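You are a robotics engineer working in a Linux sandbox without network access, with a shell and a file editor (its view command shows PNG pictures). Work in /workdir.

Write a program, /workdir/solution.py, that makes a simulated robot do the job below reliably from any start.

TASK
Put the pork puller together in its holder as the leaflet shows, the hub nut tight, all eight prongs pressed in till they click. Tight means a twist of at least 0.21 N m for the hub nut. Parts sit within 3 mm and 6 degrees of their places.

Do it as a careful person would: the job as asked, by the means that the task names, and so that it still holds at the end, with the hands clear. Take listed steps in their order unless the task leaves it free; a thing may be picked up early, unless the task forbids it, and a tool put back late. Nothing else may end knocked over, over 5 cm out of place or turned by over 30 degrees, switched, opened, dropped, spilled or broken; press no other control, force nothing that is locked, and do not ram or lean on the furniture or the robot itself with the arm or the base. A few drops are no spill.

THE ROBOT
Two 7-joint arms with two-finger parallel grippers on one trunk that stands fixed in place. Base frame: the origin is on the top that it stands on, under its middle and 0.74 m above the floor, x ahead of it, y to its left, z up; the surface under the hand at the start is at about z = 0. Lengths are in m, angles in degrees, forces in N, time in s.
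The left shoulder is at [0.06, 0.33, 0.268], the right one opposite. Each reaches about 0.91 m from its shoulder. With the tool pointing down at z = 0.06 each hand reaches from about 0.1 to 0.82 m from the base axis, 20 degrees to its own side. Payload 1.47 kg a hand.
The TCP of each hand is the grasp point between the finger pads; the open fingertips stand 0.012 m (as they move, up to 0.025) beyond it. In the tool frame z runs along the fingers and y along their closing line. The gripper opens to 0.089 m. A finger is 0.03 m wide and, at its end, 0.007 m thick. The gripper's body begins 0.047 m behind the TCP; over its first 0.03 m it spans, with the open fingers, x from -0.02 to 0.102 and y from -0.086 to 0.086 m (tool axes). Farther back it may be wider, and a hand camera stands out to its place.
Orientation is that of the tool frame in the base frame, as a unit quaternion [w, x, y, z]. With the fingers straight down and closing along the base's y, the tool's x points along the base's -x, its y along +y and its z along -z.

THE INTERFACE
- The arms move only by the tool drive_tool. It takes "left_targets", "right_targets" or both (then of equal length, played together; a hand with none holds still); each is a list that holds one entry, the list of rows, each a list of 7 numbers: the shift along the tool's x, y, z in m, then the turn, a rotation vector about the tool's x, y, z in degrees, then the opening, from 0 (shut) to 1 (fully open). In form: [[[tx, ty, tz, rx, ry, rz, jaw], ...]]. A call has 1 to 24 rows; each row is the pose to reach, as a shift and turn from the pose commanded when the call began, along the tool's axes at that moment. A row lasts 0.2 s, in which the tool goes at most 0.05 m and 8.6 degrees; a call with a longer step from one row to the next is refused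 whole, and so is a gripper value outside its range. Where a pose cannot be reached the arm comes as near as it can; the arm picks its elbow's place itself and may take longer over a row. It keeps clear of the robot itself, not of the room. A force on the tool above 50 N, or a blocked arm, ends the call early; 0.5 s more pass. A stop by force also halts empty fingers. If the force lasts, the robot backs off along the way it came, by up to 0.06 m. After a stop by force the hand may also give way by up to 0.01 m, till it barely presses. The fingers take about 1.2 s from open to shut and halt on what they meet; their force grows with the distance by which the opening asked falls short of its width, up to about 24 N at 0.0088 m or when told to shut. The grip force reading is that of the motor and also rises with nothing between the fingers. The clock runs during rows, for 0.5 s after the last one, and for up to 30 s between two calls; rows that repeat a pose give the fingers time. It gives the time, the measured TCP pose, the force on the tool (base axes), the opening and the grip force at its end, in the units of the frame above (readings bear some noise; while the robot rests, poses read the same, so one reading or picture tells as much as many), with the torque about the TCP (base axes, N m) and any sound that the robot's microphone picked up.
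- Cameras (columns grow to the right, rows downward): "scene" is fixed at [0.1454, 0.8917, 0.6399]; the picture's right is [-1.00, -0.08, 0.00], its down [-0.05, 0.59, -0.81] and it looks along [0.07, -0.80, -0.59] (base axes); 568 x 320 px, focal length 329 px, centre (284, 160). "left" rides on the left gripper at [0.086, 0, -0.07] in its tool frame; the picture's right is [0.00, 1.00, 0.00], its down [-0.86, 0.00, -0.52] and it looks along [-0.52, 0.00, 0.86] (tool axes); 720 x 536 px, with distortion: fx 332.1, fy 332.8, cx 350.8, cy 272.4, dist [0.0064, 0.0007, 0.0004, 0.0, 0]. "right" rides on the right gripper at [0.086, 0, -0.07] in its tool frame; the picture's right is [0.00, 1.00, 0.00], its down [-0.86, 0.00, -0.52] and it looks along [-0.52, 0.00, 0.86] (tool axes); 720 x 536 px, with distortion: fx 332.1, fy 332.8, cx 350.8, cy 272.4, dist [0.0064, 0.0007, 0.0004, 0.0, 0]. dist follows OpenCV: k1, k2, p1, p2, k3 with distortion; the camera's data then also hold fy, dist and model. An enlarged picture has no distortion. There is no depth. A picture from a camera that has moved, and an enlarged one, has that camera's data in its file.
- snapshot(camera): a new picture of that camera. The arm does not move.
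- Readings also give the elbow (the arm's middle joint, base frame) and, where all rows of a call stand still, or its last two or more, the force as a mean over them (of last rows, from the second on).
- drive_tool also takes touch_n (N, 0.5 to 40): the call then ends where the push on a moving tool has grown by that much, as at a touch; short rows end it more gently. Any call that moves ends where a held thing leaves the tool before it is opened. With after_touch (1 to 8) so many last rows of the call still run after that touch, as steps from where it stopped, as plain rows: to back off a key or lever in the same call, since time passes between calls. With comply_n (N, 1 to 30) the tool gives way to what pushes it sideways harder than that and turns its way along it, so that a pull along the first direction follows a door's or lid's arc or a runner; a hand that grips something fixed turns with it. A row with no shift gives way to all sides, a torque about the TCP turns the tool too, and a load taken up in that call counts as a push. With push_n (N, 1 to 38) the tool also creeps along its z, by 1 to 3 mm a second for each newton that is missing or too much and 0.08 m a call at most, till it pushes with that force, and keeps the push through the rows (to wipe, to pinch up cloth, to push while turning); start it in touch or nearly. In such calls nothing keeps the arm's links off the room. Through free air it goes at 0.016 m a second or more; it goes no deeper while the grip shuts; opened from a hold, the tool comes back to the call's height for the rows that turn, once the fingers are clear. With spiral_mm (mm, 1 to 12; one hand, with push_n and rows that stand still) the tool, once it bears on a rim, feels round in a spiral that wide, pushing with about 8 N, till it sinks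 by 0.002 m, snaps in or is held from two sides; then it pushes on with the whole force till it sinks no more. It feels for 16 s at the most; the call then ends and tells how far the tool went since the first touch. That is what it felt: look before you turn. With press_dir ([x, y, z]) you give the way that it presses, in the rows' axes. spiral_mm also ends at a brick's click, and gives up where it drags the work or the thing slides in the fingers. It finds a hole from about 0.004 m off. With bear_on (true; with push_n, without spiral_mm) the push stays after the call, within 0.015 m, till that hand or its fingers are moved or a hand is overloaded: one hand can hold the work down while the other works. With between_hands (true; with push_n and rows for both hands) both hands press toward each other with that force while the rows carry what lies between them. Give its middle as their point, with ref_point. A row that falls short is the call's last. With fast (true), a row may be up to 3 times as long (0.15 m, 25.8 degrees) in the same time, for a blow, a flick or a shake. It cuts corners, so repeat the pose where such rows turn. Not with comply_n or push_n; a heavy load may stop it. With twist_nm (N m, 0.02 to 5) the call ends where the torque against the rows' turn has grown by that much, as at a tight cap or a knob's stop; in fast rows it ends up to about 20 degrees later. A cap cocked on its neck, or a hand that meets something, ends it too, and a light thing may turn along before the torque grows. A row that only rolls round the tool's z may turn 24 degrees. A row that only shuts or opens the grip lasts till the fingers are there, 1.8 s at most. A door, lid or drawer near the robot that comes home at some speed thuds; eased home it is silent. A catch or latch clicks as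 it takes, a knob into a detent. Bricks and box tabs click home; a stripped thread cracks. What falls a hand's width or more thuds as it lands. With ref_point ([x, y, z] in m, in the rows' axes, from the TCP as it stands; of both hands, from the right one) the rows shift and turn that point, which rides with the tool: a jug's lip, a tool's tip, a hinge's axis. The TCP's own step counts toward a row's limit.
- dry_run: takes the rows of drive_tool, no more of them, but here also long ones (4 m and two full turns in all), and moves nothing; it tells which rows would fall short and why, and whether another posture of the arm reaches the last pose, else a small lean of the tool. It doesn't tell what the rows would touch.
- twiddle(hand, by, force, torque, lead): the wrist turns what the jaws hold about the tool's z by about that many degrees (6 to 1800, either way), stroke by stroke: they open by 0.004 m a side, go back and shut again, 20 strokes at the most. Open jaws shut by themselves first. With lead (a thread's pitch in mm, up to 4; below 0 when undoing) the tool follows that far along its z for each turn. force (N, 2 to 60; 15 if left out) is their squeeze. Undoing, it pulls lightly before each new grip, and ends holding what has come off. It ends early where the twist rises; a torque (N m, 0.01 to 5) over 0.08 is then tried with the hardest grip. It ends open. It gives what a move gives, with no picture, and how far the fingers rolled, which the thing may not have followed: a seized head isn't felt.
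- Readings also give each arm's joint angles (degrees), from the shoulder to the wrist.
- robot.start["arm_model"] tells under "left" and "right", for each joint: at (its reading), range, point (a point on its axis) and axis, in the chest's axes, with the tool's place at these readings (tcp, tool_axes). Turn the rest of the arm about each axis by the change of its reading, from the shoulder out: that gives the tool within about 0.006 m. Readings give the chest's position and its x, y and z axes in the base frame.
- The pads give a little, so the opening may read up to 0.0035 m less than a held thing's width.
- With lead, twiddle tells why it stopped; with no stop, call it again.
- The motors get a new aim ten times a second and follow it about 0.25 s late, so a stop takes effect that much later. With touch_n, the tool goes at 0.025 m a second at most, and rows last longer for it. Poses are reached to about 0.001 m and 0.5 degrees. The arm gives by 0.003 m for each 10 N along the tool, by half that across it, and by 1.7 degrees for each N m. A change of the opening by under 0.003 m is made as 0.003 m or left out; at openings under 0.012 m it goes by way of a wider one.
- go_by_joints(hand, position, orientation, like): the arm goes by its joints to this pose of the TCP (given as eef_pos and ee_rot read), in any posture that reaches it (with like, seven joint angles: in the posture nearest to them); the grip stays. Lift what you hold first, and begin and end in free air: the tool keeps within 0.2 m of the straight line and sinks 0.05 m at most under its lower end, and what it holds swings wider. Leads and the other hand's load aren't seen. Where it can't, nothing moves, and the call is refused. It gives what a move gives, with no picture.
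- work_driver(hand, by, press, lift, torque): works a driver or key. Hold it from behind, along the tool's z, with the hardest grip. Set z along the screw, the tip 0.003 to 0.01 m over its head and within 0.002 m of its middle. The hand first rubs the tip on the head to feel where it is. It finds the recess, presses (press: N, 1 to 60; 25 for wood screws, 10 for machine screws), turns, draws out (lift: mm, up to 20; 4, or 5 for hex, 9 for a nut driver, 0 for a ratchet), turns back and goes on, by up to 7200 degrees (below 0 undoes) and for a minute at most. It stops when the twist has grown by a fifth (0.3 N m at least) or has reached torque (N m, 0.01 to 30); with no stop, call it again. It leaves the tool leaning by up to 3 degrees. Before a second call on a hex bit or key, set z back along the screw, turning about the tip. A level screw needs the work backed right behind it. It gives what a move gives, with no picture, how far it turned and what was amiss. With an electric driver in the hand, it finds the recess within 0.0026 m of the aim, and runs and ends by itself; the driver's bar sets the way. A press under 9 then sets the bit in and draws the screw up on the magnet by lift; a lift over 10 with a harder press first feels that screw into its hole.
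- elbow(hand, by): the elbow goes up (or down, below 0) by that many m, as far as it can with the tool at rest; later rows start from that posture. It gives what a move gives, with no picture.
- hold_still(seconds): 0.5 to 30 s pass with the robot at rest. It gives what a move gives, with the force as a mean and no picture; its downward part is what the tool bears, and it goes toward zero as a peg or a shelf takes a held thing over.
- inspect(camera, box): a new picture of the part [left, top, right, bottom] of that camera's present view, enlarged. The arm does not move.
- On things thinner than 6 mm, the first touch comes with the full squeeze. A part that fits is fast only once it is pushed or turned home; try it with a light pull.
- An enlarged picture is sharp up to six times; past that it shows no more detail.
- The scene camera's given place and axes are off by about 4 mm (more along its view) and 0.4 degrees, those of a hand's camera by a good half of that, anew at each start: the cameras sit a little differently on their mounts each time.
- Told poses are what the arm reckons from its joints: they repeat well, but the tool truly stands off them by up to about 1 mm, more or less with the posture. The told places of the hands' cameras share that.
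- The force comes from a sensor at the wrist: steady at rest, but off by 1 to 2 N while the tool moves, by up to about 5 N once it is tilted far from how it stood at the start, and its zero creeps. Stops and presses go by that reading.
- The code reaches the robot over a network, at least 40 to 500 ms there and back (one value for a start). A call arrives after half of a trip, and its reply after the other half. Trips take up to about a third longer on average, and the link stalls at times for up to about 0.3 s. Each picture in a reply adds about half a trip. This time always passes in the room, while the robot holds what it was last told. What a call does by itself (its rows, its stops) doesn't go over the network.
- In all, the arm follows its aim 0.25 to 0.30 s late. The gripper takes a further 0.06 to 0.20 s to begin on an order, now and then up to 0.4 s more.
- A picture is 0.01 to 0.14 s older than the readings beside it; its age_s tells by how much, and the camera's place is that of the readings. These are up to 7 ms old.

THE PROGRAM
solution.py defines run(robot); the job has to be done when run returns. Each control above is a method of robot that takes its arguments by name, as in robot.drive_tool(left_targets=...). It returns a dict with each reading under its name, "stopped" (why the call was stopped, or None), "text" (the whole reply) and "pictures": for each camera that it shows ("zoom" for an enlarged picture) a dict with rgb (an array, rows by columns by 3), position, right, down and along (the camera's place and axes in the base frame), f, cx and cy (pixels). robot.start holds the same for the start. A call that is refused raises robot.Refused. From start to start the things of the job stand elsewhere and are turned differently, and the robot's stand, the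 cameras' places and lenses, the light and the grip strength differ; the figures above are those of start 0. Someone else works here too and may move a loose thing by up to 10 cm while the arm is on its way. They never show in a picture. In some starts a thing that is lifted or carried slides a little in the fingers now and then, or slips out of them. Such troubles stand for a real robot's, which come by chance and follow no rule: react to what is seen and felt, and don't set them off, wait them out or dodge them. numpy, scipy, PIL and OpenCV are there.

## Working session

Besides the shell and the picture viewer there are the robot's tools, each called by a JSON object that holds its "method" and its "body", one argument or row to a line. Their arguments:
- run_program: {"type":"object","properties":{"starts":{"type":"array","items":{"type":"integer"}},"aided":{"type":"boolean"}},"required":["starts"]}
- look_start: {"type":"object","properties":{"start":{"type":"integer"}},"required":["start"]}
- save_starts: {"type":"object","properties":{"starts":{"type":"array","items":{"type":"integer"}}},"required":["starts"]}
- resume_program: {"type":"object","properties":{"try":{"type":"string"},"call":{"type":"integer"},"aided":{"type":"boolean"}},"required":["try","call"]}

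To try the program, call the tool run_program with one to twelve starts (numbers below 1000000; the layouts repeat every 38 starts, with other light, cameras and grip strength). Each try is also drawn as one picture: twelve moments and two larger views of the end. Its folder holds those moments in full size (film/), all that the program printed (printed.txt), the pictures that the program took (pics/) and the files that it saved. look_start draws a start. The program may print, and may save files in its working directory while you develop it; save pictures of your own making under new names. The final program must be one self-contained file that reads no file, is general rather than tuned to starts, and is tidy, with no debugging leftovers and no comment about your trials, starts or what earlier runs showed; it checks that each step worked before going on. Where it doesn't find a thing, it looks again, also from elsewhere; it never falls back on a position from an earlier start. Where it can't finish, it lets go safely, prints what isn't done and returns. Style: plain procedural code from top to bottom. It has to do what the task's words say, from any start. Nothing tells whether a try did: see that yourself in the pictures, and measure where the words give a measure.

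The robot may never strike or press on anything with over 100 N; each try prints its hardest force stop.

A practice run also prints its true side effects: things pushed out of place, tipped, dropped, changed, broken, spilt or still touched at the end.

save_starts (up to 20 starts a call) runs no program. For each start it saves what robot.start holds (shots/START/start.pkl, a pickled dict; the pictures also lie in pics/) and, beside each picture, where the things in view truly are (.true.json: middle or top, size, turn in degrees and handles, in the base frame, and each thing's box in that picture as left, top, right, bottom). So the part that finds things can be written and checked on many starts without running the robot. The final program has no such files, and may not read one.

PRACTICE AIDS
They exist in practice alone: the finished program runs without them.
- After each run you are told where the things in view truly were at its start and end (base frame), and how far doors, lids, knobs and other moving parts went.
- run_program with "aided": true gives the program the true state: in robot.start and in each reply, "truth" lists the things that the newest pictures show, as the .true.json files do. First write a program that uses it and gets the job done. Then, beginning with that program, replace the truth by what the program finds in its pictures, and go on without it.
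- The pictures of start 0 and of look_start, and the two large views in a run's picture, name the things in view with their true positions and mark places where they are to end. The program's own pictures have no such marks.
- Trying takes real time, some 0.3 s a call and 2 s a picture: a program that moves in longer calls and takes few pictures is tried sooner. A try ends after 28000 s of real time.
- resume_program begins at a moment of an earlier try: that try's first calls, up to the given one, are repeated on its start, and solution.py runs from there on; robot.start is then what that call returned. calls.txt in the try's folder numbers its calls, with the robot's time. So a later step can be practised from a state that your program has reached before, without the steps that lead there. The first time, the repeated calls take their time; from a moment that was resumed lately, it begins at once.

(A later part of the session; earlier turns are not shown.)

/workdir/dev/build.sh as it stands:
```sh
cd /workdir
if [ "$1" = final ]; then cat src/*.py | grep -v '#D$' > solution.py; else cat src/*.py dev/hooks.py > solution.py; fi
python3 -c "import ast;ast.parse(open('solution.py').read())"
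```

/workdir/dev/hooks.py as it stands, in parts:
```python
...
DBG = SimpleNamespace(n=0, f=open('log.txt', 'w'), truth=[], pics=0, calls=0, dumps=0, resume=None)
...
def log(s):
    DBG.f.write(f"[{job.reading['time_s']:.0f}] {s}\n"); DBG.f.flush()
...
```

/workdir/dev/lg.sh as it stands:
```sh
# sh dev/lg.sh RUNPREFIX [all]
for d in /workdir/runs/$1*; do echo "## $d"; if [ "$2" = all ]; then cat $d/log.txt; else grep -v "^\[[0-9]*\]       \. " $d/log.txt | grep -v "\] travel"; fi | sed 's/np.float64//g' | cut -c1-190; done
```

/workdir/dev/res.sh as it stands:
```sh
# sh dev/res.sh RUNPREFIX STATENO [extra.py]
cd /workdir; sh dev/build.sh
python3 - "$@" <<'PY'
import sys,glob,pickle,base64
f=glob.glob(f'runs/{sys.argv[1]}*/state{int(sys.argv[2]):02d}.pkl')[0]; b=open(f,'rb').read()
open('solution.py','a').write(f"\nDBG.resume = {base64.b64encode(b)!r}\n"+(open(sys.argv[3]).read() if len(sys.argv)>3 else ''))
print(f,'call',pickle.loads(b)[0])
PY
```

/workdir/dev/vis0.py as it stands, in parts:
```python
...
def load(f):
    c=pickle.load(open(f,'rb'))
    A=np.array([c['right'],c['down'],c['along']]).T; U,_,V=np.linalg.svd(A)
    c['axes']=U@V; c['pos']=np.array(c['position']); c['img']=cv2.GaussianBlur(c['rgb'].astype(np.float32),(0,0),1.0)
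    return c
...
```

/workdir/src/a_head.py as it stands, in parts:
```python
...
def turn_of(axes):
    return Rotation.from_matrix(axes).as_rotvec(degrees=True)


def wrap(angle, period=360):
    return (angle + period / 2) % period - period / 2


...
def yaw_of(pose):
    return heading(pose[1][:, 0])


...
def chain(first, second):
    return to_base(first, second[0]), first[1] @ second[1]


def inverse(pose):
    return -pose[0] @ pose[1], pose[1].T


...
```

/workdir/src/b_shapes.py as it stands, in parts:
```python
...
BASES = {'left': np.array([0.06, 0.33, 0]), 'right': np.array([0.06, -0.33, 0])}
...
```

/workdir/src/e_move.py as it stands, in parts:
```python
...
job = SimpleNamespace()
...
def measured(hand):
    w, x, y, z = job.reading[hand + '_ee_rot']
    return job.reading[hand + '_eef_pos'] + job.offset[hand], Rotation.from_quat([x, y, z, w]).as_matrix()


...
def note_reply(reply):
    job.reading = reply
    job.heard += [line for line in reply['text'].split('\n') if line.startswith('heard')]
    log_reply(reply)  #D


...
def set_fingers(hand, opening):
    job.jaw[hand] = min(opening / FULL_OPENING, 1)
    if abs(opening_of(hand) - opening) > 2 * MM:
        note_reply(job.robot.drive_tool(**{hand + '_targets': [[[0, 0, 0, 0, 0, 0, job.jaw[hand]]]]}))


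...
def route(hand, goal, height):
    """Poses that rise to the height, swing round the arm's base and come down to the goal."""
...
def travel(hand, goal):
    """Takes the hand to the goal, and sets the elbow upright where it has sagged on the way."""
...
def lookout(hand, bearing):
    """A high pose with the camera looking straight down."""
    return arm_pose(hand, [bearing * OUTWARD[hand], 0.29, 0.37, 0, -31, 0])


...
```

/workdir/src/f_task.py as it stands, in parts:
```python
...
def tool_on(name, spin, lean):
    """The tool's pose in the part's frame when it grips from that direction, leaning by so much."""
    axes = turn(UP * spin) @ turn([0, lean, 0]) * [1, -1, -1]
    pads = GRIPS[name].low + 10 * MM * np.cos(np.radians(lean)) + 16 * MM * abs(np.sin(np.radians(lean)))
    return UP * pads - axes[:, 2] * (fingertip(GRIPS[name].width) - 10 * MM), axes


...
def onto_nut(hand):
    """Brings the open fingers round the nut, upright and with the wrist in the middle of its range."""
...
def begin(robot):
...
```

```bash
cd /workdir; sh dev/lg.sh 024_start36 all | grep -A32 "=== shaft" | head -50 | cut -c1-190; sh dev/lg.sh 024_start29 all | grep -A22 "=== sleeve" | head -30 | cut -c1-190
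```

```text
[88] === shaft state01 call 45
[88] plan shaft ((3.9901235835854325), 'right', 10, 30, 30)
[88] travel left to [0.36 0.63 0.37] top 0.370 slack 30.0
[95]       . l n24 (490.3 477.6 337.5 y45.8 t179.8) err [ 0.84 -0.04  1.36] [-0.21 -0.09 -0.28] F[-0.9 -0.1 -0.4] o88.8 J[ 24  -6 -40 103  -3  80  29] 
[97]       . l n7 (356.5 626.4 371.8 y45.2 t179.7) err [-0.45 -0.56  1.8 ] [ 0.19 -0.17  0.18] F[-0.4  0.1  0.2] o88.8 J[ 13 -17 -48 104 -13  87  12] 
[102] travel right to [ 0.17 -0.43  0.21] top 0.352 slack 2.4
[104]       . r n9 (172.5 -426.5 208.1 y-47.8 t170.2) err [ 0.25 -0.3  -1.28] [-0.11 -0.16 -0.09] F[-0.3 -0.2 -0.4] o44.0 J[-43 -62   0 162   1  89   4] 
[104]    fit#11 v17 rack+ (192.7 -527.0 0.0 y-77.6 t0.0) moved [ 0.4  -2.55  0.  ] q0.65
[104]    fit#12 v17 shaft (170.6 -426.9 13.9 y-77.6 t0.2) moved [-0.08 -0.02 -0.07] q0.61
[106]       . r n1 (172.1 -428.4 209.3 y-47.9 t170.0) err [-0.32  0.39 -0.08] [ 0.04 -0.09 -0.28] F[ 0.2 -0.2 -0.2] o44.0 J[-43 -62   0 162   1  89   4] 
[107]       . r n1 (173.2 -428.6 209.1 y-47.4 t170.1) err [ 0.78  0.19 -0.28] [-0.04 -0.08  0.24] F[ 0.  -0.3 -0.2] o44.0 J[-43 -61   0 162   1  89   4] 
[108]       . r n1 (172.4 -428.5 209.2 y-47.4 t170.1) err [-0.02  0.29 -0.18] [-0.04 -0.08  0.24] F[ 0.  -0.2 -0.4] o44.0 J[-43 -62   0 162   1  89   4] 
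[112]       . r n2 (171.6 -428.4 137.6 y-47.9 t169.9) err [-0.82  0.39  0.22] [ 0.09  0.01 -0.27] F[ 0.  -0.1 -0.1] o44.0 J[-43 -60   0 173   1  76   4] 
[112]    fit#13 v18 rack+ (192.7 -527.3 0.0 y-77.6 t0.0) moved [ 0.08 -0.27  0.  ] q0.66
[112]    fit#14 v18 shaft (170.8 -427.2 13.9 y-77.6 t0.1) moved [-0.05 -0.03 -0.1 ] q0.57
[114]       . r n1 (172.5 -429.6 137.9 y-47.9 t169.9) err [-0.07 -0.55  0.52] [ 0.09  0.01 -0.23] F[-0.1 -0.2 -0.2] o44.0 J[-43 -59   0 173   1  76   4] 
[115]    truth gripped shaft: mine-true [-0.58 -0.48  0.  ] yaw -77.6/-78.0 tilt 0.0/0
[117]       . r n2 (172.6 -429.4 182.2 y-47.9 t170.0) err [ 0.07 -0.08 -0.44] [-0.06  0.05 -0.11] F[-0.2 -0.1 -0.2] o7.7 J[-42 -61   0 166   1  84   4] 
[117] travel right to [ 0.27 -0.25  0.2 ] top 0.205 slack 2.4
[120]    ! stopped in row 11 (right hand): the held thing left the tool; the commanded pose is now the measured one
[120]       . r n11 (272.1 -247.9 205.3 y29.8 t169.6) err [-0.4   0.83  0.  ] [-0.2   0.27 -0.  ] F[-0.2  0.1 -0.3] o0.0 J[ -2 -43  21 153  11  78 -20] STOP
[120] SETBACK the shaft slipped out of the fingers
[121]       . r n2 (272.5 -247.7 265.2 y29.8 t169.9) err [ 0.4  0.2 -0.1] [ 0.06 -0.23 -0.02] F[ 0.1  0.  -0.2] o0.0 J[ -2 -44  18 144   9  88 -21] 
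[121] === shaft state02 call 62
[121] travel right to [ 0.36 -0.63  0.37] top 0.370 slack 30.0
[124]       . r n14 (357.0 -627.8 370.1 y-44.8 t179.7) err [ 0.02 -0.82  0.1 ] [0.19 0.17 0.23] F[ 0.1  0.  -0.2] o0.0 J[-35 -10  -8 104  -1  85   1] 
[124] travel left to [0.25 0.55 0.37] top 0.370 slack 30.0
[126]       . l n5 (246.8 552.0 369.0 y50.2 t148.5) err [ 0.43 -0.12 -1.  ] [ 0.28 -0.38  0.12] F[-1.3  1.5 -1.1] o88.8 J[-46 -64  -2 150  -3  61   3] 
[126] travel left to [0.35 0.37 0.37] top 0.370 slack 30.0
[129]       . l n6 (346.5 369.6 370.3 y7.8 t148.9) err [-0.64 -0.73  0.3 ] [ 0.08 -0.05 -0.12] F[-0.4  2.1 -0.1] o88.8 J[-19 -64   6 150  10  63  -9] 
[129] travel left to [0.3  0.16 0.37] top 0.370 slack 30.0
[131]       . l n6 (297.0 163.9 370.5 y-35.2 t149.0) err [-0.52  0.27  0.5 ] [-0.09  0.1  -0.33] F[0.1 1.3 0.4] o88.8 J[  8 -66  13 149  23  67 -21] 
[131] travel left to [0.36 0.63 0.37] top 0.370 slack 30.0
[136]       . l n16 (355.2 627.9 370.1 y45.3 t179.9) err [-1.75  0.94  0.1 ] [-0.11 -0.04  0.28] F[-0.9  0.2 -0.2] o88.8 J[-36 -10  -7 104  -1  85   1] 
[138] travel right to [ 0.25 -0.55  0.37] top 0.370 slack 30.0
[140]       . r n5 (246.7 -551.8 368.9 y-50.1 t148.7) err [ 0.29  0.35 -1.1 ] [-0.34  0.02 -0.21] F[0.2 0.4 0.5] o88.8 J[-43 -64  -3 150  -6  62   6] 
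[140] travel right to [ 0.35 -0.37  0.37] top 0.370 slack 30.0
[142]       . r n6 (346.9 -369.6 370.8 y-8.0 t149.1) err [-0.28  0.76  0.8 ] [-0.04  0.09  0.02] F[0.3 0.  0.6] o88.8 J[-15 -63   4 150   6  63  -5] 
[142] travel right to [ 0.3  -0.16  0.37] top 0.370 slack 30.0
[144]       . r n6 (297.4 -163.5 370.1 y35.2 t148.8) err [-0.15  0.16  0.1 ] [ 0.01 -0.28  0.13] F[ 0.1 -0.2  0.4] o88.8 J[ 12 -66  12 149  20  65 -18] 
[144] find shaft (351.5 -53.3 0.0 y179.9 t0.0) q0.21 (354.1 -78.6 0.0 y0.0 t0.0) q0.21
[144] travel right to [ 0.36 -0.63  0.37] top 0.370 slack 30.0
[150]       . r n16 (355.9 -627.5 369.5 y-45.2 t179.8) err [-1.08 -0.52 -0.5 ] [ 0.21 -0.09 -0.18] F[ 0.1 -0.2  0.2] o88.8 J[-32 -11 -11 105  -2  85   1] 
[150] travel left to [0.14 0.61 0.37] top 0.370 slack 30.0
[153]       . l n8 (134.4 609.6 370.2 y75.2 t148.8) err [-0.62 -0.49  0.2 ] [ 0.18 -0.06  0.24] F[-0.7  0.9 -0.8] o88.8 J[-58 -64  -9 149 -15  64  13] 
[153] travel left to [0.31 0.47 0.37] top 0.370 slack 30.0
[156]       . l n6 (311.1 474.4 370.0 y29.8 t149.2) err [-0.01 -0.57  0.  ] [-0.23  0.11 -0.24] F[-0.7  1.8 -0.6] o88.8 J[-29 -63   0 150   0  62   0] 
[156] travel left to [0.34 0.26 0.37] top 0.370 slack 30.0
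[158]       . l n6 (341.0 259.4 369.7 y-14.0 t149.3) err [-0.35 -0.41 -0.3 ] [0.19 0.24 0.09] F[ 0.2  2.1 -0.1] o88.8 J[  0 -64   8 149  13  64 -11] 
[158] travel left to [0.2  0.08 0.37] top 0.370 slack 30.0
[192] === sleeve state03 call 92
[192] plan sleeve ((21.498267607574558), 'left', 30, 0, 315)
[192] travel left to [0.16 0.28 0.08] top 0.259 slack 1.0
[198]       . l n16 (163.9 275.3 91.3 y0.0 t149.7) err [ 5.22 -3.32 11.82] [-0.    0.27  0.  ] F[-0.2 -0.1 -0.7] o52.5 J[  7 -33   7 170  11  73   6] 
[199] travel left to [0.16 0.28 0.08] top 0.079 slack 2.0
[200]       . l n1 (163.9 275.3 90.2 y0.0 t149.7) err [ 5.22 -3.32 10.72] [-0.    0.27  0.  ] F[ 0.4  0.1 -0.6] o52.5 J[  7 -33   7 170  11  72   6] 
[202] SETBACK the left hand did not get where it was sent
[203]       . l n2 (163.2 275.4 150.1 y0.0 t150.0) err [-0.7  0.1 -0.1] [-0.   -0.25  0.  ] F[ 0.2  0.6 -0.8] o52.5 J[  6 -43   7 165  10  88   7] 
[203] === sleeve state04 call 97
[203] plan sleeve ((41.49826760757456), 'left', 30, 0, 315)
[203] travel left to [0.16 0.28 0.08] top 0.115 slack 2.0
[205]       . l n2 (159.8 277.7 105.1 y0.0 t149.6) err [ 1.12 -0.92 25.62] [ 0.11  0.38 -0.03] F[ 0.   0.  -0.5] o52.5 J[  6 -38   8 170  11  77   6] 
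[206] travel left to [0.16 0.28 0.08] top 0.079 slack 2.0
[208]       . l n1 (159.9 277.7 105.1 y0.0 t149.7) err [ 1.22 -0.92 25.62] [-0.    0.27  0.  ] F[ 0.2  0.1 -0.5] o52.5 J[  6 -38   8 170  11  77   6] 
[209] SETBACK the left hand did not get where it was sent
[210]       . l n2 (159.9 277.8 164.5 y0.0 t150.0) err [ 0.   0.1 -0.6] [ 0.   -0.25  0.  ] F[ 0.3  0.3 -0.6] o52.5 J[  6 -46   6 164   9  91   7] 
[210] === sleeve state05 call 102
[210] plan sleeve ((61.498267607574554), 'left', 30, 0, 315)
[210] travel left to [0.16 0.28 0.08] top 0.136 slack 2.0
[213]       . l n3 (159.2 278.4 105.1 y0.0 t149.7) err [ 0.52 -0.22 25.62] [ 0.11  0.27 -0.03] F[ 0.2 -0.3 -0.4] o52.5 J[  6 -38   8 170  11  77   6] 
[214] travel left to [0.16 0.28 0.08] top 0.079 slack 2.0
[215]       . l n1 (159.3 278.3 105.2 y0.0 t149.7) err [ 0.62 -0.32 25.72] [-0.    0.27  0.  ] F[ 0.3 -0.1 -0.5] o52.5 J[  6 -38   8 170  11  77   6] 
[216] SETBACK the left hand did not get where it was sent
[218]       . l n2 (158.6 278.4 165.5 y0.0 t150.1) err [-0.7  0.1  0.3] [-0.   -0.36  0.  ] F[-0.5  0.7 -0.6] o52.5 J[  6 -46   6 164   9  92   7] 
[218] === sleeve state06 call 107
[218] plan sleeve ((81.49826760757455), 'left', 30, 0, 315)
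[218] travel left to [0.16 0.28 0.08] top 0.137 slack 2.0
[220]       . l n3 (158.5 278.9 105.8 y0.0 t150.0) err [-0.18  0.28 26.32] [-0.    0.02  0.  ] F[ 0.  -0.1 -0.6] o52.5 J[  6 -39   8 170  11  78   6] 
[222] travel left to [0.16 0.28 0.08] top 0.079 slack 2.0
[223]       . l n1 (158.6 278.8 105.9 y0.0 t150.1) err [-0.08  0.18 26.42] [-0.   -0.09  0.  ] F[ 0.3 -0.2 -0.7] o52.5 J[  6 -39   8 170  11  78   6] 
```

```bash
cd /workdir; cat > /tmp/x.py <<'E'
def dry(hand, poses):
    steps = [chain(inverse(job.aim[hand]), p) for p in poses]
    rows = [[*s, *turn_of(a), 1] for s, a in steps]
    return job.robot.dry_run(**{hand + '_targets': [np.round(rows, 6).tolist()]})
def _run(robot):
    begin(robot); hand='left'; name='sleeve'
    print(robot.start['arm_model']['left'] if 'arm_model' in robot.start else robot.start.keys())
    travel(hand, lookout(hand, 0))
    here=job.poses[name]
    for lean in (0,10,20,30,35,-30,-45):
        for spin in range(0,360,45):
            g=chain(here,tool_on(name,spin,lean))
            if g[1][:2,2]@(here[0]-BASES[hand])[:2]>0.01: continue
            path=route(hand,g,0.25); path=path[::-1][::len(path)//22+1][::-1]
            r=dry(hand,path); print(lean,spin,len(path),r['text'].replace('\n',' | ')[:420])
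E
sh dev/res.sh 024_start29 3 /tmp/x.py
```

```text
runs/024_start29/state03.pkl call 92
```

{"method": "resume_program", "body": {
  "try": "024_start29",
  "call": 92
}}

```text
start 29: the program ran to its end; ended at 213 s after 36 calls; force stops 0; side effects: none; picture: runs/025_start29/film.png
truly, at the start (base frame, m): drive shaft middle [0.405, -0.044, 0.092], turned -103.0 degrees; splash guard middle [0.465, 0.459, 0.011], turned 18.0 degrees; spacer sleeve middle [0.155, 0.271, 0.018], turned 90.0 degrees; hub nut middle [0.438, 0.249, 0.009], turned -86.0 degrees; long prong middle [0.42, -0.114, 0.054], turned -103.0 degrees; long prong middle [0.409, -0.16, 0.054], turned -103.0 degrees; long prong middle [0.398, -0.207, 0.054], turned -103.0 degrees; long prong middle [0.388, -0.254, 0.054], turned -103.0 degrees; short prong middle [0.361, -0.1, 0.043], turned -103.0 degrees; short prong middle [0.351, -0.147, 0.043], turned -103.0 degrees; short prong middle [0.34, -0.194, 0.043], turned -103.0 degrees; short prong middle [0.329, -0.241, 0.043], turned -103.0 degrees; drying rack middle [0.382, -0.144, 0.022], turned -103.0 degrees; leaflet middle [0.616, 0.086, 0.133], turned -95.0 degrees
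truly, at the end (base frame, m): drive shaft middle [0.27, 0.15, 0.094], turned -90.0 degrees; splash guard middle [0.27, 0.15, 0.085], turned -42.0 degrees; spacer sleeve middle [0.155, 0.271, 0.018], turned 90.0 degrees; prong disc middle [0.148, 0.575, 0.012], turned 165.0 degrees; hub nut middle [0.438, 0.249, 0.009], turned -86.0 degrees; long prong middle [0.42, -0.114, 0.054], turned -103.0 degrees; long prong middle [0.409, -0.16, 0.054], turned -103.0 degrees; long prong middle [0.398, -0.207, 0.054], turned -103.0 degrees; long prong middle [0.388, -0.254, 0.054], turned -103.0 degrees; short prong middle [0.361, -0.1, 0.043], turned -103.0 degrees; short prong middle [0.35, -0.147, 0.043], turned -103.0 degrees; short prong middle [0.34, -0.194, 0.043], turned -103.0 degrees; short prong middle [0.329, -0.241, 0.043], turned -103.0 degrees
uld fall short: row 11 (row 11: the arm would meet the robot's body; short by 0.035 m and 0.0 degrees; no clear posture reaches the last pose from here)
30 270 11 left hand would fall short: row 11 (row 11: the arm would meet the robot's body; short by 0.028 m and 0.0 degrees; no clear posture reaches the last pose from here)
30 315 20 every row is in reach
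35 0 20 left hand would fall short: row 20 (row 20: the arm would meet the robot's body; short by 0.014 m and 0.0 degrees; no clear posture reaches the last pose from here; it does with the tool turned by [25.0, 0.0, -17.0] degrees about the base axes)
35 45 11 left hand would fall short: row 11 (row 11: the arm would meet the robot's body; short by 0.035 m and 0.0 degrees; no clear posture reaches the last pose from here)
35 270 12 left hand would fall short: row 12 (row 12: the arm would meet the robot's body; short by 0.028 m and 0.0 degrees; no clear posture reaches the last pose from here)
35 315 20 every row is in reach
-30 90 15 left hand would fall short: row 15 (row 15: the arm would meet the robot's body; short by 0.034 m and 0.0 degrees; no clear posture reaches the last pose from here)
-30 135 18 left hand would fall short: row 18 (row 18: the arm would meet the robot's body; short by 0.022 m and 0.0 degrees; no clear posture reaches the last pose from here; it does with the tool turned by [1.0, 14.0, 5.0] degrees about the base axes)
-30 180 17 left hand would fall short: row 16, 17 (row 16: the arm would meet the robot's body; short by 0.043 m and 0.0 degrees; no clear posture reaches the last pose from here; it does with the tool turned by [26.0, 0.0, -15.0] degrees about the base axes)
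-30 225 14 left hand would fall short: row 14 (row 14: the arm would meet the robot's body; short by 0.035 m and 0.0 degrees; no clear posture reaches the last pose from here)
-45 90 16 left hand would fall short: row 16 (row 16: the arm would meet the robot's body; short by 0.035 m and 0.0 degrees; no clear posture reaches the last pose from here)
-45 135 18 every row is in reach
-45 180 17 left hand would fall short: row 17 (row 17: the arm would meet the robot's body; short by 0.013 m and 0.0 degrees; no clear posture reaches the last pose from here; it does with the tool turned by [15.0, 21.0, -15.0] degrees about the base axes)
-45 225 14 left hand would fall short: row 14 (row 14: the arm would meet the robot's body; short by 0.035 m and 0.0 degrees; no clear posture reaches the last pose from here)
```

```bash
cd /workdir; cat runs/025_start29/printed.txt | cut -c1-260 | head -20; head -c 1800 runs/025_start29/printed.txt; cat dev/kin.py; python3 -c "
import pickle
s=pickle.load(open('shots/0/start.pkl','rb')); import pprint; pprint.pprint(s['arm_model']['left'],width=200)"
```

```text
{'at': [67.37, -21.76, -45.66, 114.85, -15.58, 81.06, -153.71], 'range': [[-175.0, 175.0], [-116.0, 118.0], [-175.0, 175.0], [-3.0, 181.0], [-175.0, 175.0], [-95.0, 178.0], [-175.0, 175.0]], 'point': [[0.06, 0.33, 0.0], [0.06, 0.33, 0.0], [0.0182, 0.4303, 0.27
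0 0 17 left hand would fall short: row 16, 17 (row 16: joint 2, 4 at its end (1 is at the shoulder); short by 0.035 m and 0.0 degrees; no clear posture reaches the last pose from here)
0 45 11 left hand would fall short: row 10, 11 (row 10: the arm would meet the robot's body; short by 0.009 m and 0.0 degrees; no clear posture reaches the last pose from here)
0 90 14 left hand would fall short: row 14 (row 14: joint 2, 4 at its end (1 is at the shoulder); short by 0.07 m and 0.0 degrees; no clear posture reaches the last pose from here)
0 135 17 left hand would fall short: row 16, 17 (row 16: the arm would meet the robot's body; short by 0.05 m and 0.0 degrees; no clear posture reaches the last pose from here)
0 180 16 left hand would fall short: row 14, 15, 16 (row 14: the arm would meet the robot's body; short by 0.069 m and 0.0 degrees; no clear posture reaches the last pose from here)
0 225 13 left hand would fall short: row 12, 13 (row 12: the arm would meet the robot's body; short by 0.009 m and 0.0 degrees; no clear posture reaches the last pose from here)
0 270 20 left hand would fall short: row 19, 20 (row 19: joint 2, 4 at its end (1 is at the shoulder); short by 0.035 m and 0.0 degrees; no clear posture reaches the last pose from here)
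0 315 16 left hand would fall short: row 15, 16 (row 15: joint 2, 4 at its end (1 is at the shoulder); short by 0.035 m and 0.0 degrees; no clear posture reaches the last pose from here; it does with the tool turned by [11.0, 11.0, 0.0] degrees about the base 
10 0 18 left hand would fall short: row 18 (row 18: joint 2, 4 at its end (1 is at the shoulder); short by 0.023 m and 0.0 degrees; no clear posture reaches the last pose from here)
10 45 11 left hand would fall short: row 10, 11 (row 10: the arm would meet the robot's body; short by 0.011 m and 0.0 degrees; no clear posture reaches the last pose from here)
10 90 14 left hand would fall short: row 13, 14 (row 13: joint 2, 4 at its end (1 is at the shoulder); short by 0.022 m and 0.0 degrees; no clear posture reaches the last pose from here)
10 225 13 left hand would fall short: row 12, 13 (row 12: the arm would meet the robot's body; short by 0.016 m and 0.0 degrees; no clear posture reaches the last pose from here)
10 270 21 left hand would fall short: row 21 (row 21: joint 2, 4 at its end (1 is at the shoulder); short by 0.035 m and 0.0 degrees; no clear posture reaches the last pose from here)
10 315 17 left hand would fall short: row 17 (row 17: joint 2, 4 at its end (1 is at the shoulder); short by 0.017 m and 0.0 degrees; no clear posture reaches the last pose from here; it does with the tool turned by [-10.0, 10.0, 3.0] degrees about the base ax
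20 0 19 left hand would fall short: row 19 (row 19: the arm would meet the robot's body; short by 0.014 m and 0.0 degrees; no clear posture reaches the last pose from here; it does with the tool turned by [20.0, -21.0, -7.0] degrees about the base axes)
20 45 11 left hand would fall short: row 11 (row 11: the arm would meet the robot's body; short by 0.052 m and 0.0 degrees; no clear posture reaches the last pose from here)
20 225 13 left hand would fall short: row 12, 13 (row 12: the arm would meet the robot's body; short by 0.016 m and 0.0 degrees; no clear posture reaches the last pose from here)
20 270 21 left hand would fall short: row 20, 21 (row 20: the arm would meet the robot's body; short by 0.01 m and 0.0 degrees; no clear posture reaches the last pose from here)
20 315 18 every row is in reach
{'at': [67.37, -21.76, -45.66, 114.85, -15.58, 81.06, -153.71], 'range': [[-175.0, 175.0], [-116.0, 118.0], [-175.0, 175.0], [-3.0, 181.0], [-175.0, 175.0], [-95.0, 178.0], [-175.0, 175.0]], 'point': [[0.06, 0.33, 0.0], [0.06, 0.33, 0.0], [0.0182, 0.4303, 0.2722], [0.066, 0.4133, 0.2858], [0.3889, 0.2768, 0.3064], [0.3889, 0.2768, 0.3064], [0.457, 0.2431, 0.2094]], 'axis': [[0.0, 0.0, -1.0], [0.923, 0.3847, 0.0], [0.1426, -0.3422, -0.9287], [0.3896, 0.882, -0.2651], [-0.8855, 0.4379, 0.1552], [0.4433, 0.8964, 0.0002], [-0.0003, -0.0001, 1.0]], 'slides': [False, False, False, False, False, False, False], 'tcp': [0.4571, 0.2431, 0.0596], 'tool_axes': [[-1.0, 0.0003, -0.0003], [0.0003, 1.0, 0.0001], [0.0003, 0.0001, -1.0]]}
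0 0 17 left hand would fall short: row 16, 17 (row 16: joint 2, 4 at its end (1 is at the shoulder); short by 0.035 m and 0.0 degrees; no clear posture reaches the last pose from here)
0 45 11 left hand would fall short: row 10, 11 (row 10: the arm would meet the robot's body; short by 0.009 m and 0.0 degrees; no clear posture reaches the last pose from here)
0 90 14 left hand would fall short: row 14 (row 14: joint 2, 4 at its end (1 is at the shoulder); short by 0.07 m and 0.0 degrees; no clear posture reaches the last pose from here)
0 135 17 left hand would fall short: row 16, 17 (row 16: the arm would meet the robot's body; short by 0.05 m and 0.0 degrees; no clear posture reaches the last pose from here)
0 180 16 left hand would fall short: row 14, 15, 16 (row 14: the arm would meet the robot's body; short by 0.069 m and 0.0 degrees; no clear posture reaches the last pose from here)
0 225 13 left hand would fall short: row 12, 13 (row 12: the arm would meet the robot's body; short by 0.009 m and 0.0 degrees; no clear posture reaches the last pose import numpy as np, pickle
from scipy.spatial.transform import Rotation as Rot
from scipy.optimize import least_squares
np.set_printoptions(precision=4,suppress=True,linewidth=150)
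def fk(m,q):
    R=np.eye(3);t=np.array([0,0,0.268]);pts=[];axs=[]
    for a,p,qq,q0 in zip(m['axis'],m['point'],q,m['at']):
        a=np.array(a)/np.linalg.norm(a);p=np.array(p)
        pts.append(R@p+t);axs.append(R@a)
        Q=Rot.from_rotvec(a*np.radians(qq-q0)).as_matrix()
        t=t+R@(p-Q@p);R=R@Q
    return R@m['tcp']+t, R@np.array(m['tool_axes']).T, np.array(pts),np.array(axs)
if __name__=='__main__':
    for s in (0,2):
      d=pickle.load(open(f'shots/{s}/start.pkl','rb'))
      for h in ('left','right'):
        m=d['arm_model'][h]
        p,R,pts,axs=fk(m,[0]*7)
        print(h,p);print(R);print(np.c_[pts,axs])
    m=d['arm_model']['right']
    for z in (0.02,0.1,0.2,0.3,0.4,0.5):
        s=''
        for r in (0.14,0.17,0.2,0.25,0.3,0.4,0.5,0.6,0.65,0.7):
            def f(x):
                p,R,_,_=fk(m,[0,x[0],0,x[1],0,x[2],0])
                return [p[0]-0.06-r,p[2]-z,R[0,2]*0.2,(R[2,2]+1)*0.2]
            o=least_squares(f,[0,120,70])
            s+=' %4d %3d %3d%s'%(*o.x,'|' if o.cost<1e-6 else 'x')
        print(z,s)
{'at': [6.22, 4.49, 23.39, 97.89, -1.87, 77.95, -150.05],
 'axis': [[0.0, 0.0, -1.0], [0.1083, 0.9941, 0.0], [-0.0779, 0.0085, -0.9969], [0.4929, 0.8696, -0.0311], [-0.8477, 0.4879, 0.2082], [0.499, 0.8666, 0.0009], [-0.001, -0.0004, 1.0]],
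 'point': [[0.06, 0.33, 0.0], [0.06, 0.33, 0.0], [0.0828, 0.3275, 0.2921], [0.1283, 0.3016, 0.2884], [0.4339, 0.1286, 0.2928], [0.4339, 0.1286, 0.2928], [0.4998, 0.0907, 0.1959]],
 'range': [[-175.0, 175.0], [-116.0, 118.0], [-175.0, 175.0], [-3.0, 181.0], [-175.0, 175.0], [-95.0, 178.0], [-175.0, 175.0]],
 'slides': [False, False, False, False, False, False, False],
 'tcp': [0.5, 0.0908, 0.0461],
 'tool_axes': [[-1.0, -0.0002, -0.001], [-0.0002, 1.0, 0.0004], [0.001, 0.0004, -1.0]]}
```

```bash
cd /workdir; for s in 0 1 7 10 17 21 29 36; do echo "# $s: $(grep calibrate runs/024_start$s/log.txt | cut -d' ' -f3-30 | tr -s ' ' | cut -c1-60 | tr '\n' ' ')"; grep "slide\|===\|SETBACK\|push 6" runs/024_start$s/log.txt | awk '/===/{printf "\n%s %s%s:", $3,$4=="prong"?"p":"",$4=="prong"?$5:""; next} {sub(/^\[[0-9]*\] */,""); gsub(/ +/," "); printf " %s;", substr($0,1,52)}' | grep -v ":$" | head -16 | cut -c1-200; echo; done; sh dev/lg.sh 024_start0 | grep -B6 -A12 "SETBACK the sleeve" | cut -c1-150
```

```text
# 0: right [-0.46 -2.92 -0.01] [-0.24 -0.07 -0.01] (270.1 49.9 0. left [-1.07 -0.5 -1.06] [-0.25 -0.21 -0.1 ] (270.8 51.0 0.0  

shaft : slide [-0.21 0.41 0.05] [0.14 0.26 0. ] q0.65;
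guard : slide [-0.76 -0.71 -0.18] [-0.07 0.13 -0. ] q0.89;
sleeve : SETBACK the sleeve is not where it was;
sleeve : slide [-1.52 -0.67 -0.05] [-0.1 -0.04 -0. ] q0.83;
disc : slide [-1.65 -0.91 0.38] [-0.07 -0.03 0.02] q0.72;
nut : slide [-0.69 -0.14 0.15] [-0.05 -0.36 0. ] q0.78;
short p1: slide [-0.94 0.78 -0.25] [-0.02 -0.35 -0. ] q0.49; push 6 (299.6 22.8 183.8 y134.5 t179.4) F[-1.2, 0.5,;
short p2: slide [-0.27 -0.77 0.08] [-0.24 -0.24 0. ] q0.55; SETBACK the short prong 2 did not click;
short p2: SETBACK the short prong 2 did not click;
short p2: SETBACK the short prong 2 did not click;
short p2: SETBACK the short prong 2 did not click;

# 1: right [-0.67 0.27 -4.6 ] [-0.06 -0.04 -0.01] (269.8 149.3 0. left [ 1.47 -0.59 -2.45] [-0.11 -0.04 -0.05] (270.8 148.4 0. 

shaft : slide [-0.36 0.7 0.98] [ 0.02 0.4 -0. ] q0.63;
guard : slide [ 0.18 -0.27 0.38] [-0.19 0.13 0. ] q0.90;
sleeve : slide [ 1.58 0.04 -0.09] [-0.19 0.2 0. ] q0.73;
disc : slide [1.11 0.15 0.42] [-0.04 0.03 -0.17] q0.76;
nut : slide [ 0.94 -0.52 0.7 ] [ 0.07 -0.05 -0. ] q0.80;
short p1: slide [0.1 1.07 0.44] [-0.29 0.1 0. ] q0.59;
short p2: slide [1.22 0.75 1.24] [-0.27 0.08 -0. ] q0.49; SETBACK the short prong 2 did not click;
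short p2: SETBACK the short prong 2 did not click;
short p2: SETBACK the short prong 2 did not click;
short p2: SETBACK the short prong 2 did not click;

# 7: right [ 0.45 -1. 2.66] [-0.23 0.05 0.01] (221.1 -0.6 0.0 y-0 left [ 1.39 0.01 -3.47] [0. 0.04 0.01] (221.4 0.2 0.0 y0.3 t 

shaft : slide [-0.36 0.37 0.38] [ 0.14 0.52 -0. ] q0.66;
guard : slide [ 0.07 -1.46 -0.15] [ 0.21 -0.07 -0. ] q0.88;
sleeve : slide [-1.03 -1.29 0.19] [ 0.02 -0.11 0. ] q0.78;
disc : slide [-0.14 -1.33 0.25] [-0.03 -0.06 -0.15] q0.74;
nut : slide [-0.81 -1.48 0.41] [ 0.05 -0.24 -0. ] q0.76;
short p1: slide [-1.04 -0.49 0.05] [0.22 0.01 0. ] q0.53; push 6 (248.4 -28.2 184.6 y132.4 t179.3) F[0.0, 0.3,;
short p2: slide [ 0.16 -0.6 -0.18] [-0.1 -0.2 -0. ] q0.61; push 6 (189.0 28.1 181.3 y135.1 t179.7) F[-0.2, 0.2,; SETBACK the short prong 2 did not click;
short p2: SETBACK the short prong 2 did not click;
short p2: SETBACK the short prong 2 did not click;
short p2: SETBACK the short prong 2 did not click;

# 10: right [-0.09 -0.64 0.95] [0.04 0.05 0.02] (270.1 -49.3 0.0 y left [-0.81 -0.13 2.53] [-0.04 -0.05 -0.02] (269.2 -49.3 0.0 

shaft : slide [-0.04 0.03 -0. ] [-0.1 0.39 -0. ] q0.56;
guard : slide [ 0.14 -0.52 0.09] [-0.06 -0.03 -0. ] q0.84;
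sleeve : slide [-0.29 0.16 -0.12] [-0.08 -0.21 -0. ] q0.79;
disc : slide [-1.15 0.2 0.18] [-0.01 -0.08 0.01] q0.75;
nut : slide [-0.34 0.39 -0.1 ] [ 0.07 -0.42 0. ] q0.83;
short p1: slide [-0.69 -0.16 -0.14] [ 0.09 -0.01 0. ] q0.56;
short p2: slide [-0.46 0.71 -0.07] [-0.06 -0.21 0. ] q0.55;
short p3: slide [ 0.19 0.2 -0.5 ] [0.05 0.31 0. ] q0.67; push 6 (243.3 -68.9 188.1 y74.9 t149.0) F[-0.5, 0.5,;
short p4: slide [-0.02 -0.12 0.5 ] [-0.11 0.15 -0. ] q0.60;
long p1: slide [-0.03 0.66 -0.56] [0.35 0.07 0. ] q0.53;
long p2: slide [-0.66 0.03 -0.04] [ 0.09 0.24 -0. ] q0.65;
long p3: slide [-0.42 0.77 -0.45] [-0.19 0.28 -0. ] q0.56;
long p4: slide [-0.08 0.17 0.23] [ 0.07 0.32 -0. ] q0.63; push 6 (273.8 -110.3 195.0 y-44.2 t169.9) F[-0.7, -1;

# 17: right [-0.03 0.13 -0.7 ] [0.07 0.19 0.12] (270.7 150.2 0.0 y left [-0.38 -0.56 -0.26] [ 0.14 -0.14 -0.05] (269.6 151.0 0. 

shaft : slide [-0.49 -0.54 0.92] [ 0.44 0.19 -0. ] q0.55;
guard : slide [-0.17 -0.5 0.22] [0.12 0.17 0. ] q0.87;
sleeve : slide [-0.13 -0.48 0.14] [-0.01 0.12 -0. ] q0.75;
disc : slide [-0.82 -0.09 -0.14] [0.03 0.1 0.12] q0.77;
nut : slide [-2.31 -0.36 0.51] [ 0.04 -0.1 0. ] q0.82;
short p1: slide [ 0.27 -0.92 0.58] [ 0.22 -0.27 0. ] q0.46; push 6 (300.2 174.3 183.8 y41.9 t179.6) F[-0.7, 0.6,;
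short p2: slide [-1.54 -0.16 0.21] [ 0.15 -0.56 -0. ] q0.54; push 6 (243.4 177.7 183.5 y-45.5 t179.6) F[0.1, 0.4,;
short p3: slide [-0.77 0.95 -0.43] [ 0.31 -0.31 -0. ] q0.53;
short p4: slide [0.47 1.18 0.61] [ 0.18 -0.2 -0. ] q0.58;
long p1: slide [-0.6 -0.23 0.23] [-0.26 0.07 0. ] q0.61;
long p2: slide [-0.51 -0.43 0.01] [0.15 0.28 0. ] q0.56;
long p3: slide [ 0.21 -0.18 -0.28] [-0.29 -0.08 0. ] q0.44;
long p4: slide [-1.03 -0.18 0.08] [ 0.06 0.33 -0. ] q0.62;

# 21: right [ 0.12 1.6 -1.54] [0.15 0.05 0.03] (271.4 249.3 0.0 y- left [ 0.34 -0.01 1.64] [-0.19 0.19 0.14] (271.5 250.2 0.0 y 

shaft : slide [-0.35 -0.78 -0.29] [-0.19 0.41 0. ] q0.65;
guard : slide [ 0.31 -1.53 -0.84] [-0.07 0.13 0. ] q0.90;
sleeve : slide [ 0.33 -0.68 -0.08] [0.1 0.13 0. ] q0.78;
disc : slide [ 0. -0.7 -0.03] [0.1 0.21 0.11] q0.76;
nut : slide [ 0.65 -0.38 -0.36] [ 0.03 0.21 -0. ] q0.80;
short p1: slide [ 0.26 -0.74 0.53] [-0.04 -0.09 0. ] q0.51;
short p2: slide [-0.83 -1.19 0.12] [ 0.16 -0.22 0. ] q0.54; SETBACK the short prong 2 did not click;
short p2: SETBACK the short prong 2 did not click;
short p2: SETBACK the short prong 2 did not click;
short p2: SETBACK the short prong 2 did not click;

# 29: right [ 0.97 -3.44 -1.85] [-0.18 0.17 0.09] (269.4 150.4 0.0 left [-0.81 -0.19 -0.41] [-0.01 0.06 0.03] (270.5 148.8 0.0  

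shaft : slide [-0.5 0.53 0.26] [0.12 0.37 0. ] q0.60;
guard : slide [ 1.14 -0. -0.07] [-0.04 0.13 -0. ] q0.91;
sleeve : SETBACK the left hand did not get where it was sent;
sleeve : SETBACK the left hand did not get where it was sent;
sleeve : SETBACK the left hand did not get where it was sent;
sleeve : SETBACK the left hand did not get where it was sent;

# 36: right [ 1.75 -2.07 -4.43] [-0.11 -0. -0.07] (270.0 -250.3 0. left [-0.91 -0.08 1.87] [-0.15 0.1 0.08] (270.8 -249.1 0.0 y 

shaft : SETBACK the shaft slipped out of the fingers;
shaft : SETBACK not found: shaft;
shaft : SETBACK not found: shaft;
shaft : SETBACK not found: shaft;

[151]    depth 74.4 of 98.0
[153]    fit#21 v24 guard (269.5 49.6 73.4 y-30.1 t0.1) moved [-0.32  0.29 -0.57] q0.91
[153]    truth placed guard: mine-true [-0.21 -0.72 -0.  ] yaw -30.1/136.0 tilt 0.0/0
[153] === sleeve state03 call 91
[153] plan sleeve ((2.6805008009008366), 'left', 0, 15, 300)
[159]    fit#22 v25 sleeve (359.6 384.8 -0.0 y0.0 t0.0) moved [11.94 -4.95 -0.01] q0.06
[159] SETBACK the sleeve is not where it was
[160] === sleeve state04 call 94
[181] find sleeve (426.9 360.3 0.0 y0.0 t0.0) q0.74 (426.9 360.3 0.0 y0.0 t0.0) q0.74
[181] plan sleeve ((2.927879859019111), 'left', 0, 0, 300)
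[192]    fit#23 v32 sleeve (427.6 361.0 -0.1 y0.0 t0.0) moved [ 0.75  0.71 -0.07] q0.87
[195]    fit#24 v33 sleeve (427.6 361.0 -0.1 y0.0 t0.0) moved [-0.03  0.   -0.07] q0.85
[200]    truth gripped sleeve: mine-true [-0.39  0.49 -0.14] yaw 0.0/92.0 tilt 0.0/0
[204]    fit#25 v34 sleeve (270.2 51.3 200.9 y-60.0 t0.4) moved [-0.24  1.64  0.05] q0.83
[204]    slide [-1.52 -0.67 -0.05] [-0.1  -0.04 -0.  ] q0.83
[204]    fit#26 v34 shaft (270.0 50.0 16.0 y-90.1 t0.0) moved [ 0.18  0.73 -0.02] q0.68
[204]    truth above sleeve: mine-true [ 0.23  0.25 -0.09] yaw -60.0/32.0 tilt 0.4/0
[212]    depth 76.0 of 76.0
[214]    fit#27 v35 sleeve (270.3 49.8 95.3 y-60.1 t0.1) moved [ 0.24 -0.17 -0.73] q0.85
```

```bash
cd /workdir; for s in 0 1 7 10 17 21; do echo "# $s $(grep 'truth placed nut' runs/024_start$s/log.txt | tail -1 | sed 's/.*yaw//') disc $(grep 'truth placed disc' runs/024_start$s/log.txt | sed 's/.*yaw//' | tr '\n' ' ') $(grep ' twist ' runs/024_start$s/log.txt | cut -c1-60)"; done; grep -h "upright" runs/024_start1[07]/log.txt | tr -s ' ' | tr '\n' ' '; python3 - <<'E'
import glob,re,collections,numpy as np
D=collections.defaultdict(list)
for f in glob.glob('/workdir/runs/024*/log.txt'):
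    L=open(f).read().split('\n'); ph='cal'
    for i,l in enumerate(L):
        if '===' in l: ph='pick'
        if 'truth gripped' in l: ph='put'
        if 'depth' in l: ph='after'
        m=re.search(r'fit#\d+ v\d+ ([a-z+]+)( prong)?.* q([\d.]+)',l)
        if m: D[(ph,m[1])].append(float(m[3]))
for k in sorted(D): print(k,len(D[k]),np.sort(D[k])[:6],np.median(D[k]))
E
```

```text
# 0  -15.1/-123.0 tilt 0.0/0 disc  -90.1/180.0 tilt 0.0/0  -90.1/177.0 tilt 0.0/0  [434]    ! stopped: the twist at the wrist rose to the torqu
[434]    twiddle : 62.0 strokes: 2 stopped: the twist at the
[442]    twist 0.01 0.1 (269.6 49.5 184.2 y-54.0 t179.9) 23.
# 1  -60.1/-23.0 tilt 0.0/0 disc  -90.1/89.0 tilt 0.0/0  -90.1/86.0 tilt 0.0/0  [455]    ! stopped: the twist at the wrist rose to the torqu
[455]    twiddle : 1076.0 strokes: 8 stopped: the twist at t
[469]    twist -0.02 0.09000000000000001 (270.1 149.5 184.6 
# 7  -30.1/31.0 tilt 0.0/0 disc  -90.1/-91.0 tilt 0.0/0  -90.1/-93.0 tilt 0.0/0  [442]    ! stopped: the twist at the wrist rose to the torqu
[442]    twiddle : 163.0 strokes: 5 stopped: the twist at th
[455]    twist 0.01 0.13 (219.9 -0.8 184.2 y-77.5 t179.7) 27
# 10  -60.2/67.0 tilt 0.0/0 disc  -0.2/180.0 tilt 0.0/0  -0.2/177.0 tilt 0.0/0  [510]    ! stopped: the twist at the wrist rose to the torqu
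[510]    twiddle : 429.0 strokes: 5 stopped: the twist at th
[524]    twist -0.01 0.12 (270.6 -49.4 185.2 y-72.2 t179.8) 
# 17  -150.2/-174.0 tilt 0.0/0 disc  -0.2/90.0 tilt 0.0/0  -0.2/87.0 tilt 0.0/0  [386]    ! stopped: the twist at the wrist rose to the torqu
[386]    twiddle : 1071.0 strokes: 9 stopped: the twist at t
[396]    twist 0.01 0.060000000000000005 (270.0 149.9 184.4 
# 21  -60.0/5.0 tilt 0.0/0 disc  -90.0/180.0 tilt 0.0/0  -90.0/177.0 tilt 0.0/0  [445]    ! stopped: the twist at the wrist rose to the torqu
[445]    twiddle : 1045.0 strokes: 8 stopped: the twist at t
[463]    twist 0.01 0.16999999999999998 (270.9 249.1 184.1 y
[486]    ! stopped: the twist at the wrist rose to the torqu
[486]    twiddle : 28.0 strokes: 2 stopped: the twist at the
[497]    twist 0.01 0.01 (270.7 249.2 184.3 y-25.7 t179.9) 2
[570] upright [-1.24 0.62 -0.19] [607] upright [ 0.32 -0.28 0.13] [659] upright [ 1.08 -0.31 -0.26] [698] upright [-1.34 0.88 0.87] [751] upright [-0.52 0.27 0.04] [795] upright [-2.13 -1.25 0.43] [840] upright [-1.32 -2.88 0.69] [898] upright [-0.65 2.27 1.11] [434] upright [-1.55 1.6 1.08] [471] upright [ 1.18 -1.36 0.82] [501] upright [-0.4 0.1 -0.23] [543] upright [-0.72 -1.12 0.69] [584] upright [-0. -0.65 0.94] [621] upright [-2.44 -0.54 0.91] [663] upright [-1.23 -2.28 0.12] [700] upright [ 0.43 -1.15 -0.33] ('after', 'disc') 12 [0.71 0.71 0.71 0.72 0.73 0.73] 0.735
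('after', 'guard') 7 [0.87 0.89 0.91 0.91 0.92 0.93] 0.91
('after', 'nut') 29 [0.75 0.75 0.76 0.78 0.78 0.81] 0.83
('after', 'shaft') 7 [0.67 0.68 0.7  0.71 0.71 0.76] 0.71
('after', 'sleeve') 6 [0.85 0.86 0.86 0.87 0.88 0.89] 0.865
('cal', 'holder') 80 [0.35 0.62 0.64 0.66 0.67 0.68] 0.77
('pick', 'disc') 12 [0.68 0.69 0.69 0.69 0.69 0.7 ] 0.7
('pick', 'guard') 14 [0.86 0.86 0.87 0.87 0.87 0.88] 0.89
('pick', 'long') 16 [0.62 0.62 0.62 0.62 0.64 0.65] 0.68
('pick', 'nut') 12 [0.78 0.8  0.81 0.83 0.84 0.85] 0.855
('pick', 'rack+') 64 [0.44 0.46 0.48 0.48 0.5  0.52] 0.63
('pick', 'shaft') 16 [0.54 0.56 0.57 0.57 0.59 0.6 ] 0.615
('pick', 'short') 32 [0.54 0.66 0.67 0.67 0.68 0.69] 0.74
('pick', 'sleeve') 13 [0.06 0.83 0.84 0.85 0.85 0.86] 0.87
('put', 'disc') 30 [0.22 0.23 0.24 0.28 0.34 0.44] 0.66
('put', 'guard') 7 [0.84 0.87 0.88 0.89 0.9  0.9 ] 0.89
('put', 'holder') 7 [0.63 0.7  0.73 0.78 0.78 0.8 ] 0.78
('put', 'long') 8 [0.44 0.53 0.56 0.56 0.61 0.62] 0.585
('put', 'nut') 6 [0.76 0.78 0.8  0.8  0.82 0.83] 0.8
('put', 'shaft') 19 [0.42 0.45 0.47 0.49 0.49 0.54] 0.6
('put', 'short') 16 [0.46 0.49 0.49 0.51 0.53 0.53] 0.545
('put', 'sleeve') 6 [0.73 0.75 0.78 0.78 0.79 0.83] 0.78
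```

```bash
cd /workdir; cat > /tmp/x.py <<'E'
def nutyaw(hand):
    job.robot.inspect(camera=hand, box=[250,250,450,400])
    return [(t['name'][:5],t['yaw']) for t in DBG.truth if t['name'] in ('hub nut','prong disc','drive shaft')]
def _run(robot):
    begin(robot); hand='left'
    onto_nut(hand); set_fingers(hand,0)
    y0=yaw_of(measured(hand)); t0=job.reading[hand+'_wrist_torque'][2]; print('grip',job.reading[hand+'_grip_force'],nutyaw(hand))
    for step in [1]*8+[3]*6+[10]*3+[-1]*6+[-5]*4+[-10]*6+[10]*4+[5]*12:
        note_reply(robot.drive_tool(left_targets=[[[0,0,0,0,0,step*k/3,0] for k in (1,2,3)]]))
        print(step, f"{wrap(y0-yaw_of(measured(hand))):.1f} T{job.reading[hand+'_wrist_torque'][2]-t0:.2f}", [y for _,y in nutyaw(hand)], job.heard or '', end=' | ')
E
sh dev/res.sh 024_start21 6 /tmp/x.py
```

```text
runs/024_start21/state06.pkl call 190
```

{"method": "resume_program", "body": {
  "try": "024_start21",
  "call": 190,
  "aided": true
}}

```text
start 21: the program ran to its end; ended at 618 s after 104 calls; force stops 0; side effects: pl nut is still touched; picture: runs/026_start21/film.png
truly, at the start (base frame, m): drive shaft middle [0.208, 0.09, 0.092], turned -109.0 degrees; splash guard middle [0.305, 0.453, 0.011], turned 7.0 degrees; spacer sleeve middle [0.099, 0.427, 0.018], turned -145.0 degrees; prong disc middle [0.291, 0.684, 0.012], turned -93.0 degrees; hub nut middle [0.432, 0.615, 0.009], turned 82.0 degrees; long prong middle [0.216, 0.019, 0.054], turned -109.0 degrees; long prong middle [0.201, -0.027, 0.054], turned -109.0 degrees; long prong middle [0.185, -0.072, 0.054], turned -109.0 degrees; long prong middle [0.17, -0.118, 0.054], turned -109.0 degrees; leaflet middle [0.597, 0.227, 0.133], turned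 -80.0 degrees; drying rack middle [0.175, -0.007, 0.022], turned -109.0 degrees
truly, at the end (base frame, m): drive shaft middle [0.27, 0.25, 0.094], turned -93.0 degrees; splash guard middle [0.271, 0.25, 0.085], turned -41.0 degrees; spacer sleeve middle [0.271, 0.25, 0.114], turned 138.0 degrees; prong disc middle [0.271, 0.25, 0.144], turned 176.0 degrees; hub nut middle [0.27, 0.25, 0.165], turned -4.0 degrees; long prong middle [0.216, 0.019, 0.054], turned -109.0 degrees; long prong middle [0.201, -0.027, 0.054], turned -109.0 degrees; long prong middle [0.185, -0.072, 0.054], turned -109.0 degrees; long prong middle [0.17, -0.118, 0.054], turned -109.0 degrees; short prong middle [0.144, -0.008, 0.043], turned -109.0 degrees; short prong middle [0.128, -0.053, 0.043], turned -109.0 degrees; short prong middle [0.113, -0.099, 0.043], turned -109.0 degrees; drying rack middle [0.175, -0.007, 0.022], turned -109.0 degrees; leaflet middle [0.597, 0.227, 0.133], turned -80.0 degrees
grip 27.8 [('drive', -93.0), ('prong', 177.0), ('hub n', 1.0)]
1 0.7 T0.18 [-93.0, 176.0, 1.0]  | 1 1.5 T0.32 [-93.0, 176.0, 0.0]  | 1 2.5 T0.31 [-93.0, 176.0, 0.0]  | 1 3.4 T0.31 [-93.0, 176.0, 0.0]  | 1 4.7 T0.30 [-93.0, 176.0, -1.0]  | 1 5.4 T0.29 [-93.0, 176.0, -1.0]  | 1 6.5 T0.28 [-93.0, 176.0, -1.0]  | 1 7.6 T0.27 [-93.0, 176.0, -1.0]  | 3 10.8 T0.24 [-93.0, 176.0, -1.0]  | 3 13.8 T0.19 [-93.0, 176.0, -2.0]  | 3 17.1 T0.16 [-93.0, 176.0, -2.0]  | 3 20.1 T0.11 [-93.0, 176.0, -1.0]  | 3 23.2 T0.07 [-93.0, 177.0, -1.0]  | 3 25.8 T0.30 [-93.0, 176.0, -2.0]  | 10 35.6 T0.29 [-93.0, 176.0, -2.0]  | 10 45.9 T0.18 [-93.0, 176.0, -2.0]  | 10 55.6 T0.19 [-93.0, 176.0, -2.0]  | -1 55.2 T0.02 [-92.0, 177.0, -1.0]  | -1 54.2 T-0.01 [-91.0, 178.0, 0.0]  | -1 53.3 T-0.01 [-91.0, 179.0, 0.0]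  | -1 52.2 T-0.01 [-90.0, 180.0, 1.0]  | -1 51.2 T-0.02 [-88.0, -179.0, 2.0]  | -1 50.2 T-0.02 [-88.0, -178.0, 3.0]  | -5 46.1 T-0.38 [-86.0, -177.0, 5.0]  | -5 41.0 T-0.31 [-87.0, -177.0, 5.0]  | -5 35.6 T-0.24 [-87.0, -177.0, 5.0]  | -5 30.8 T-0.20 [-87.0, -177.0, 5.0]  | -10 20.4 T-0.12 [-87.0, -177.0, 5.0]  | -10 10.7 T-0.35 [-86.0, -177.0, 6.0]  | -10 0.7 T-0.21 [-87.0, -177.0, 6.0]  | -10 -9.8 T-0.05 [-87.0, -177.0, 6.0]  | -10 -19.5 T-0.32 [-87.0, -177.0, 12.0]  | -10 -29.5 T-0.17 [-87.0, -177.0, 22.0]  | 10 -20.2 T0.20 [-93.0, 176.0, 13.0]  | 10 -10.4 T0.32 [-93.0, 176.0, 5.0]  | 10 -0.6 T0.40 [-94.0, 176.0, -2.0]  | 10 9.5 T0.25 [-93.0, 176.0, -2.0]  | 5 14.8 T0.18 [-93.0, 176.0, -2.0]  | 5 19.8 T0.10 [-93.0, 176.0, -2.0]  | 5 24.7 T0.22 [-93.0, 176.0, -2.0]  | 5 29.3 T0.41 [-94.0, 176.0, -2.0]  | 5 34.7 T0.32 [-94.0, 176.0, -3.0]  | 5 39.6 T0.27 [-93.0, 176.0, -3.0]  | 5 44.5 T0.21 [-93.0, 176.0, -3.0]  | 5 50.0 T0.13 [-93.0, 176.0, -3.0]  | 5 54.9 T0.07 [-93.0, 176.0, -3.0]  | 5 59.5 T0.43 [-94.0, 176.0, -3.0]  | 5 64.7 T0.32 [-93.0, 176.0, -4.0]  | 5 69.8 T0.28 [-93.0, 176.0, -4.0]  |
```

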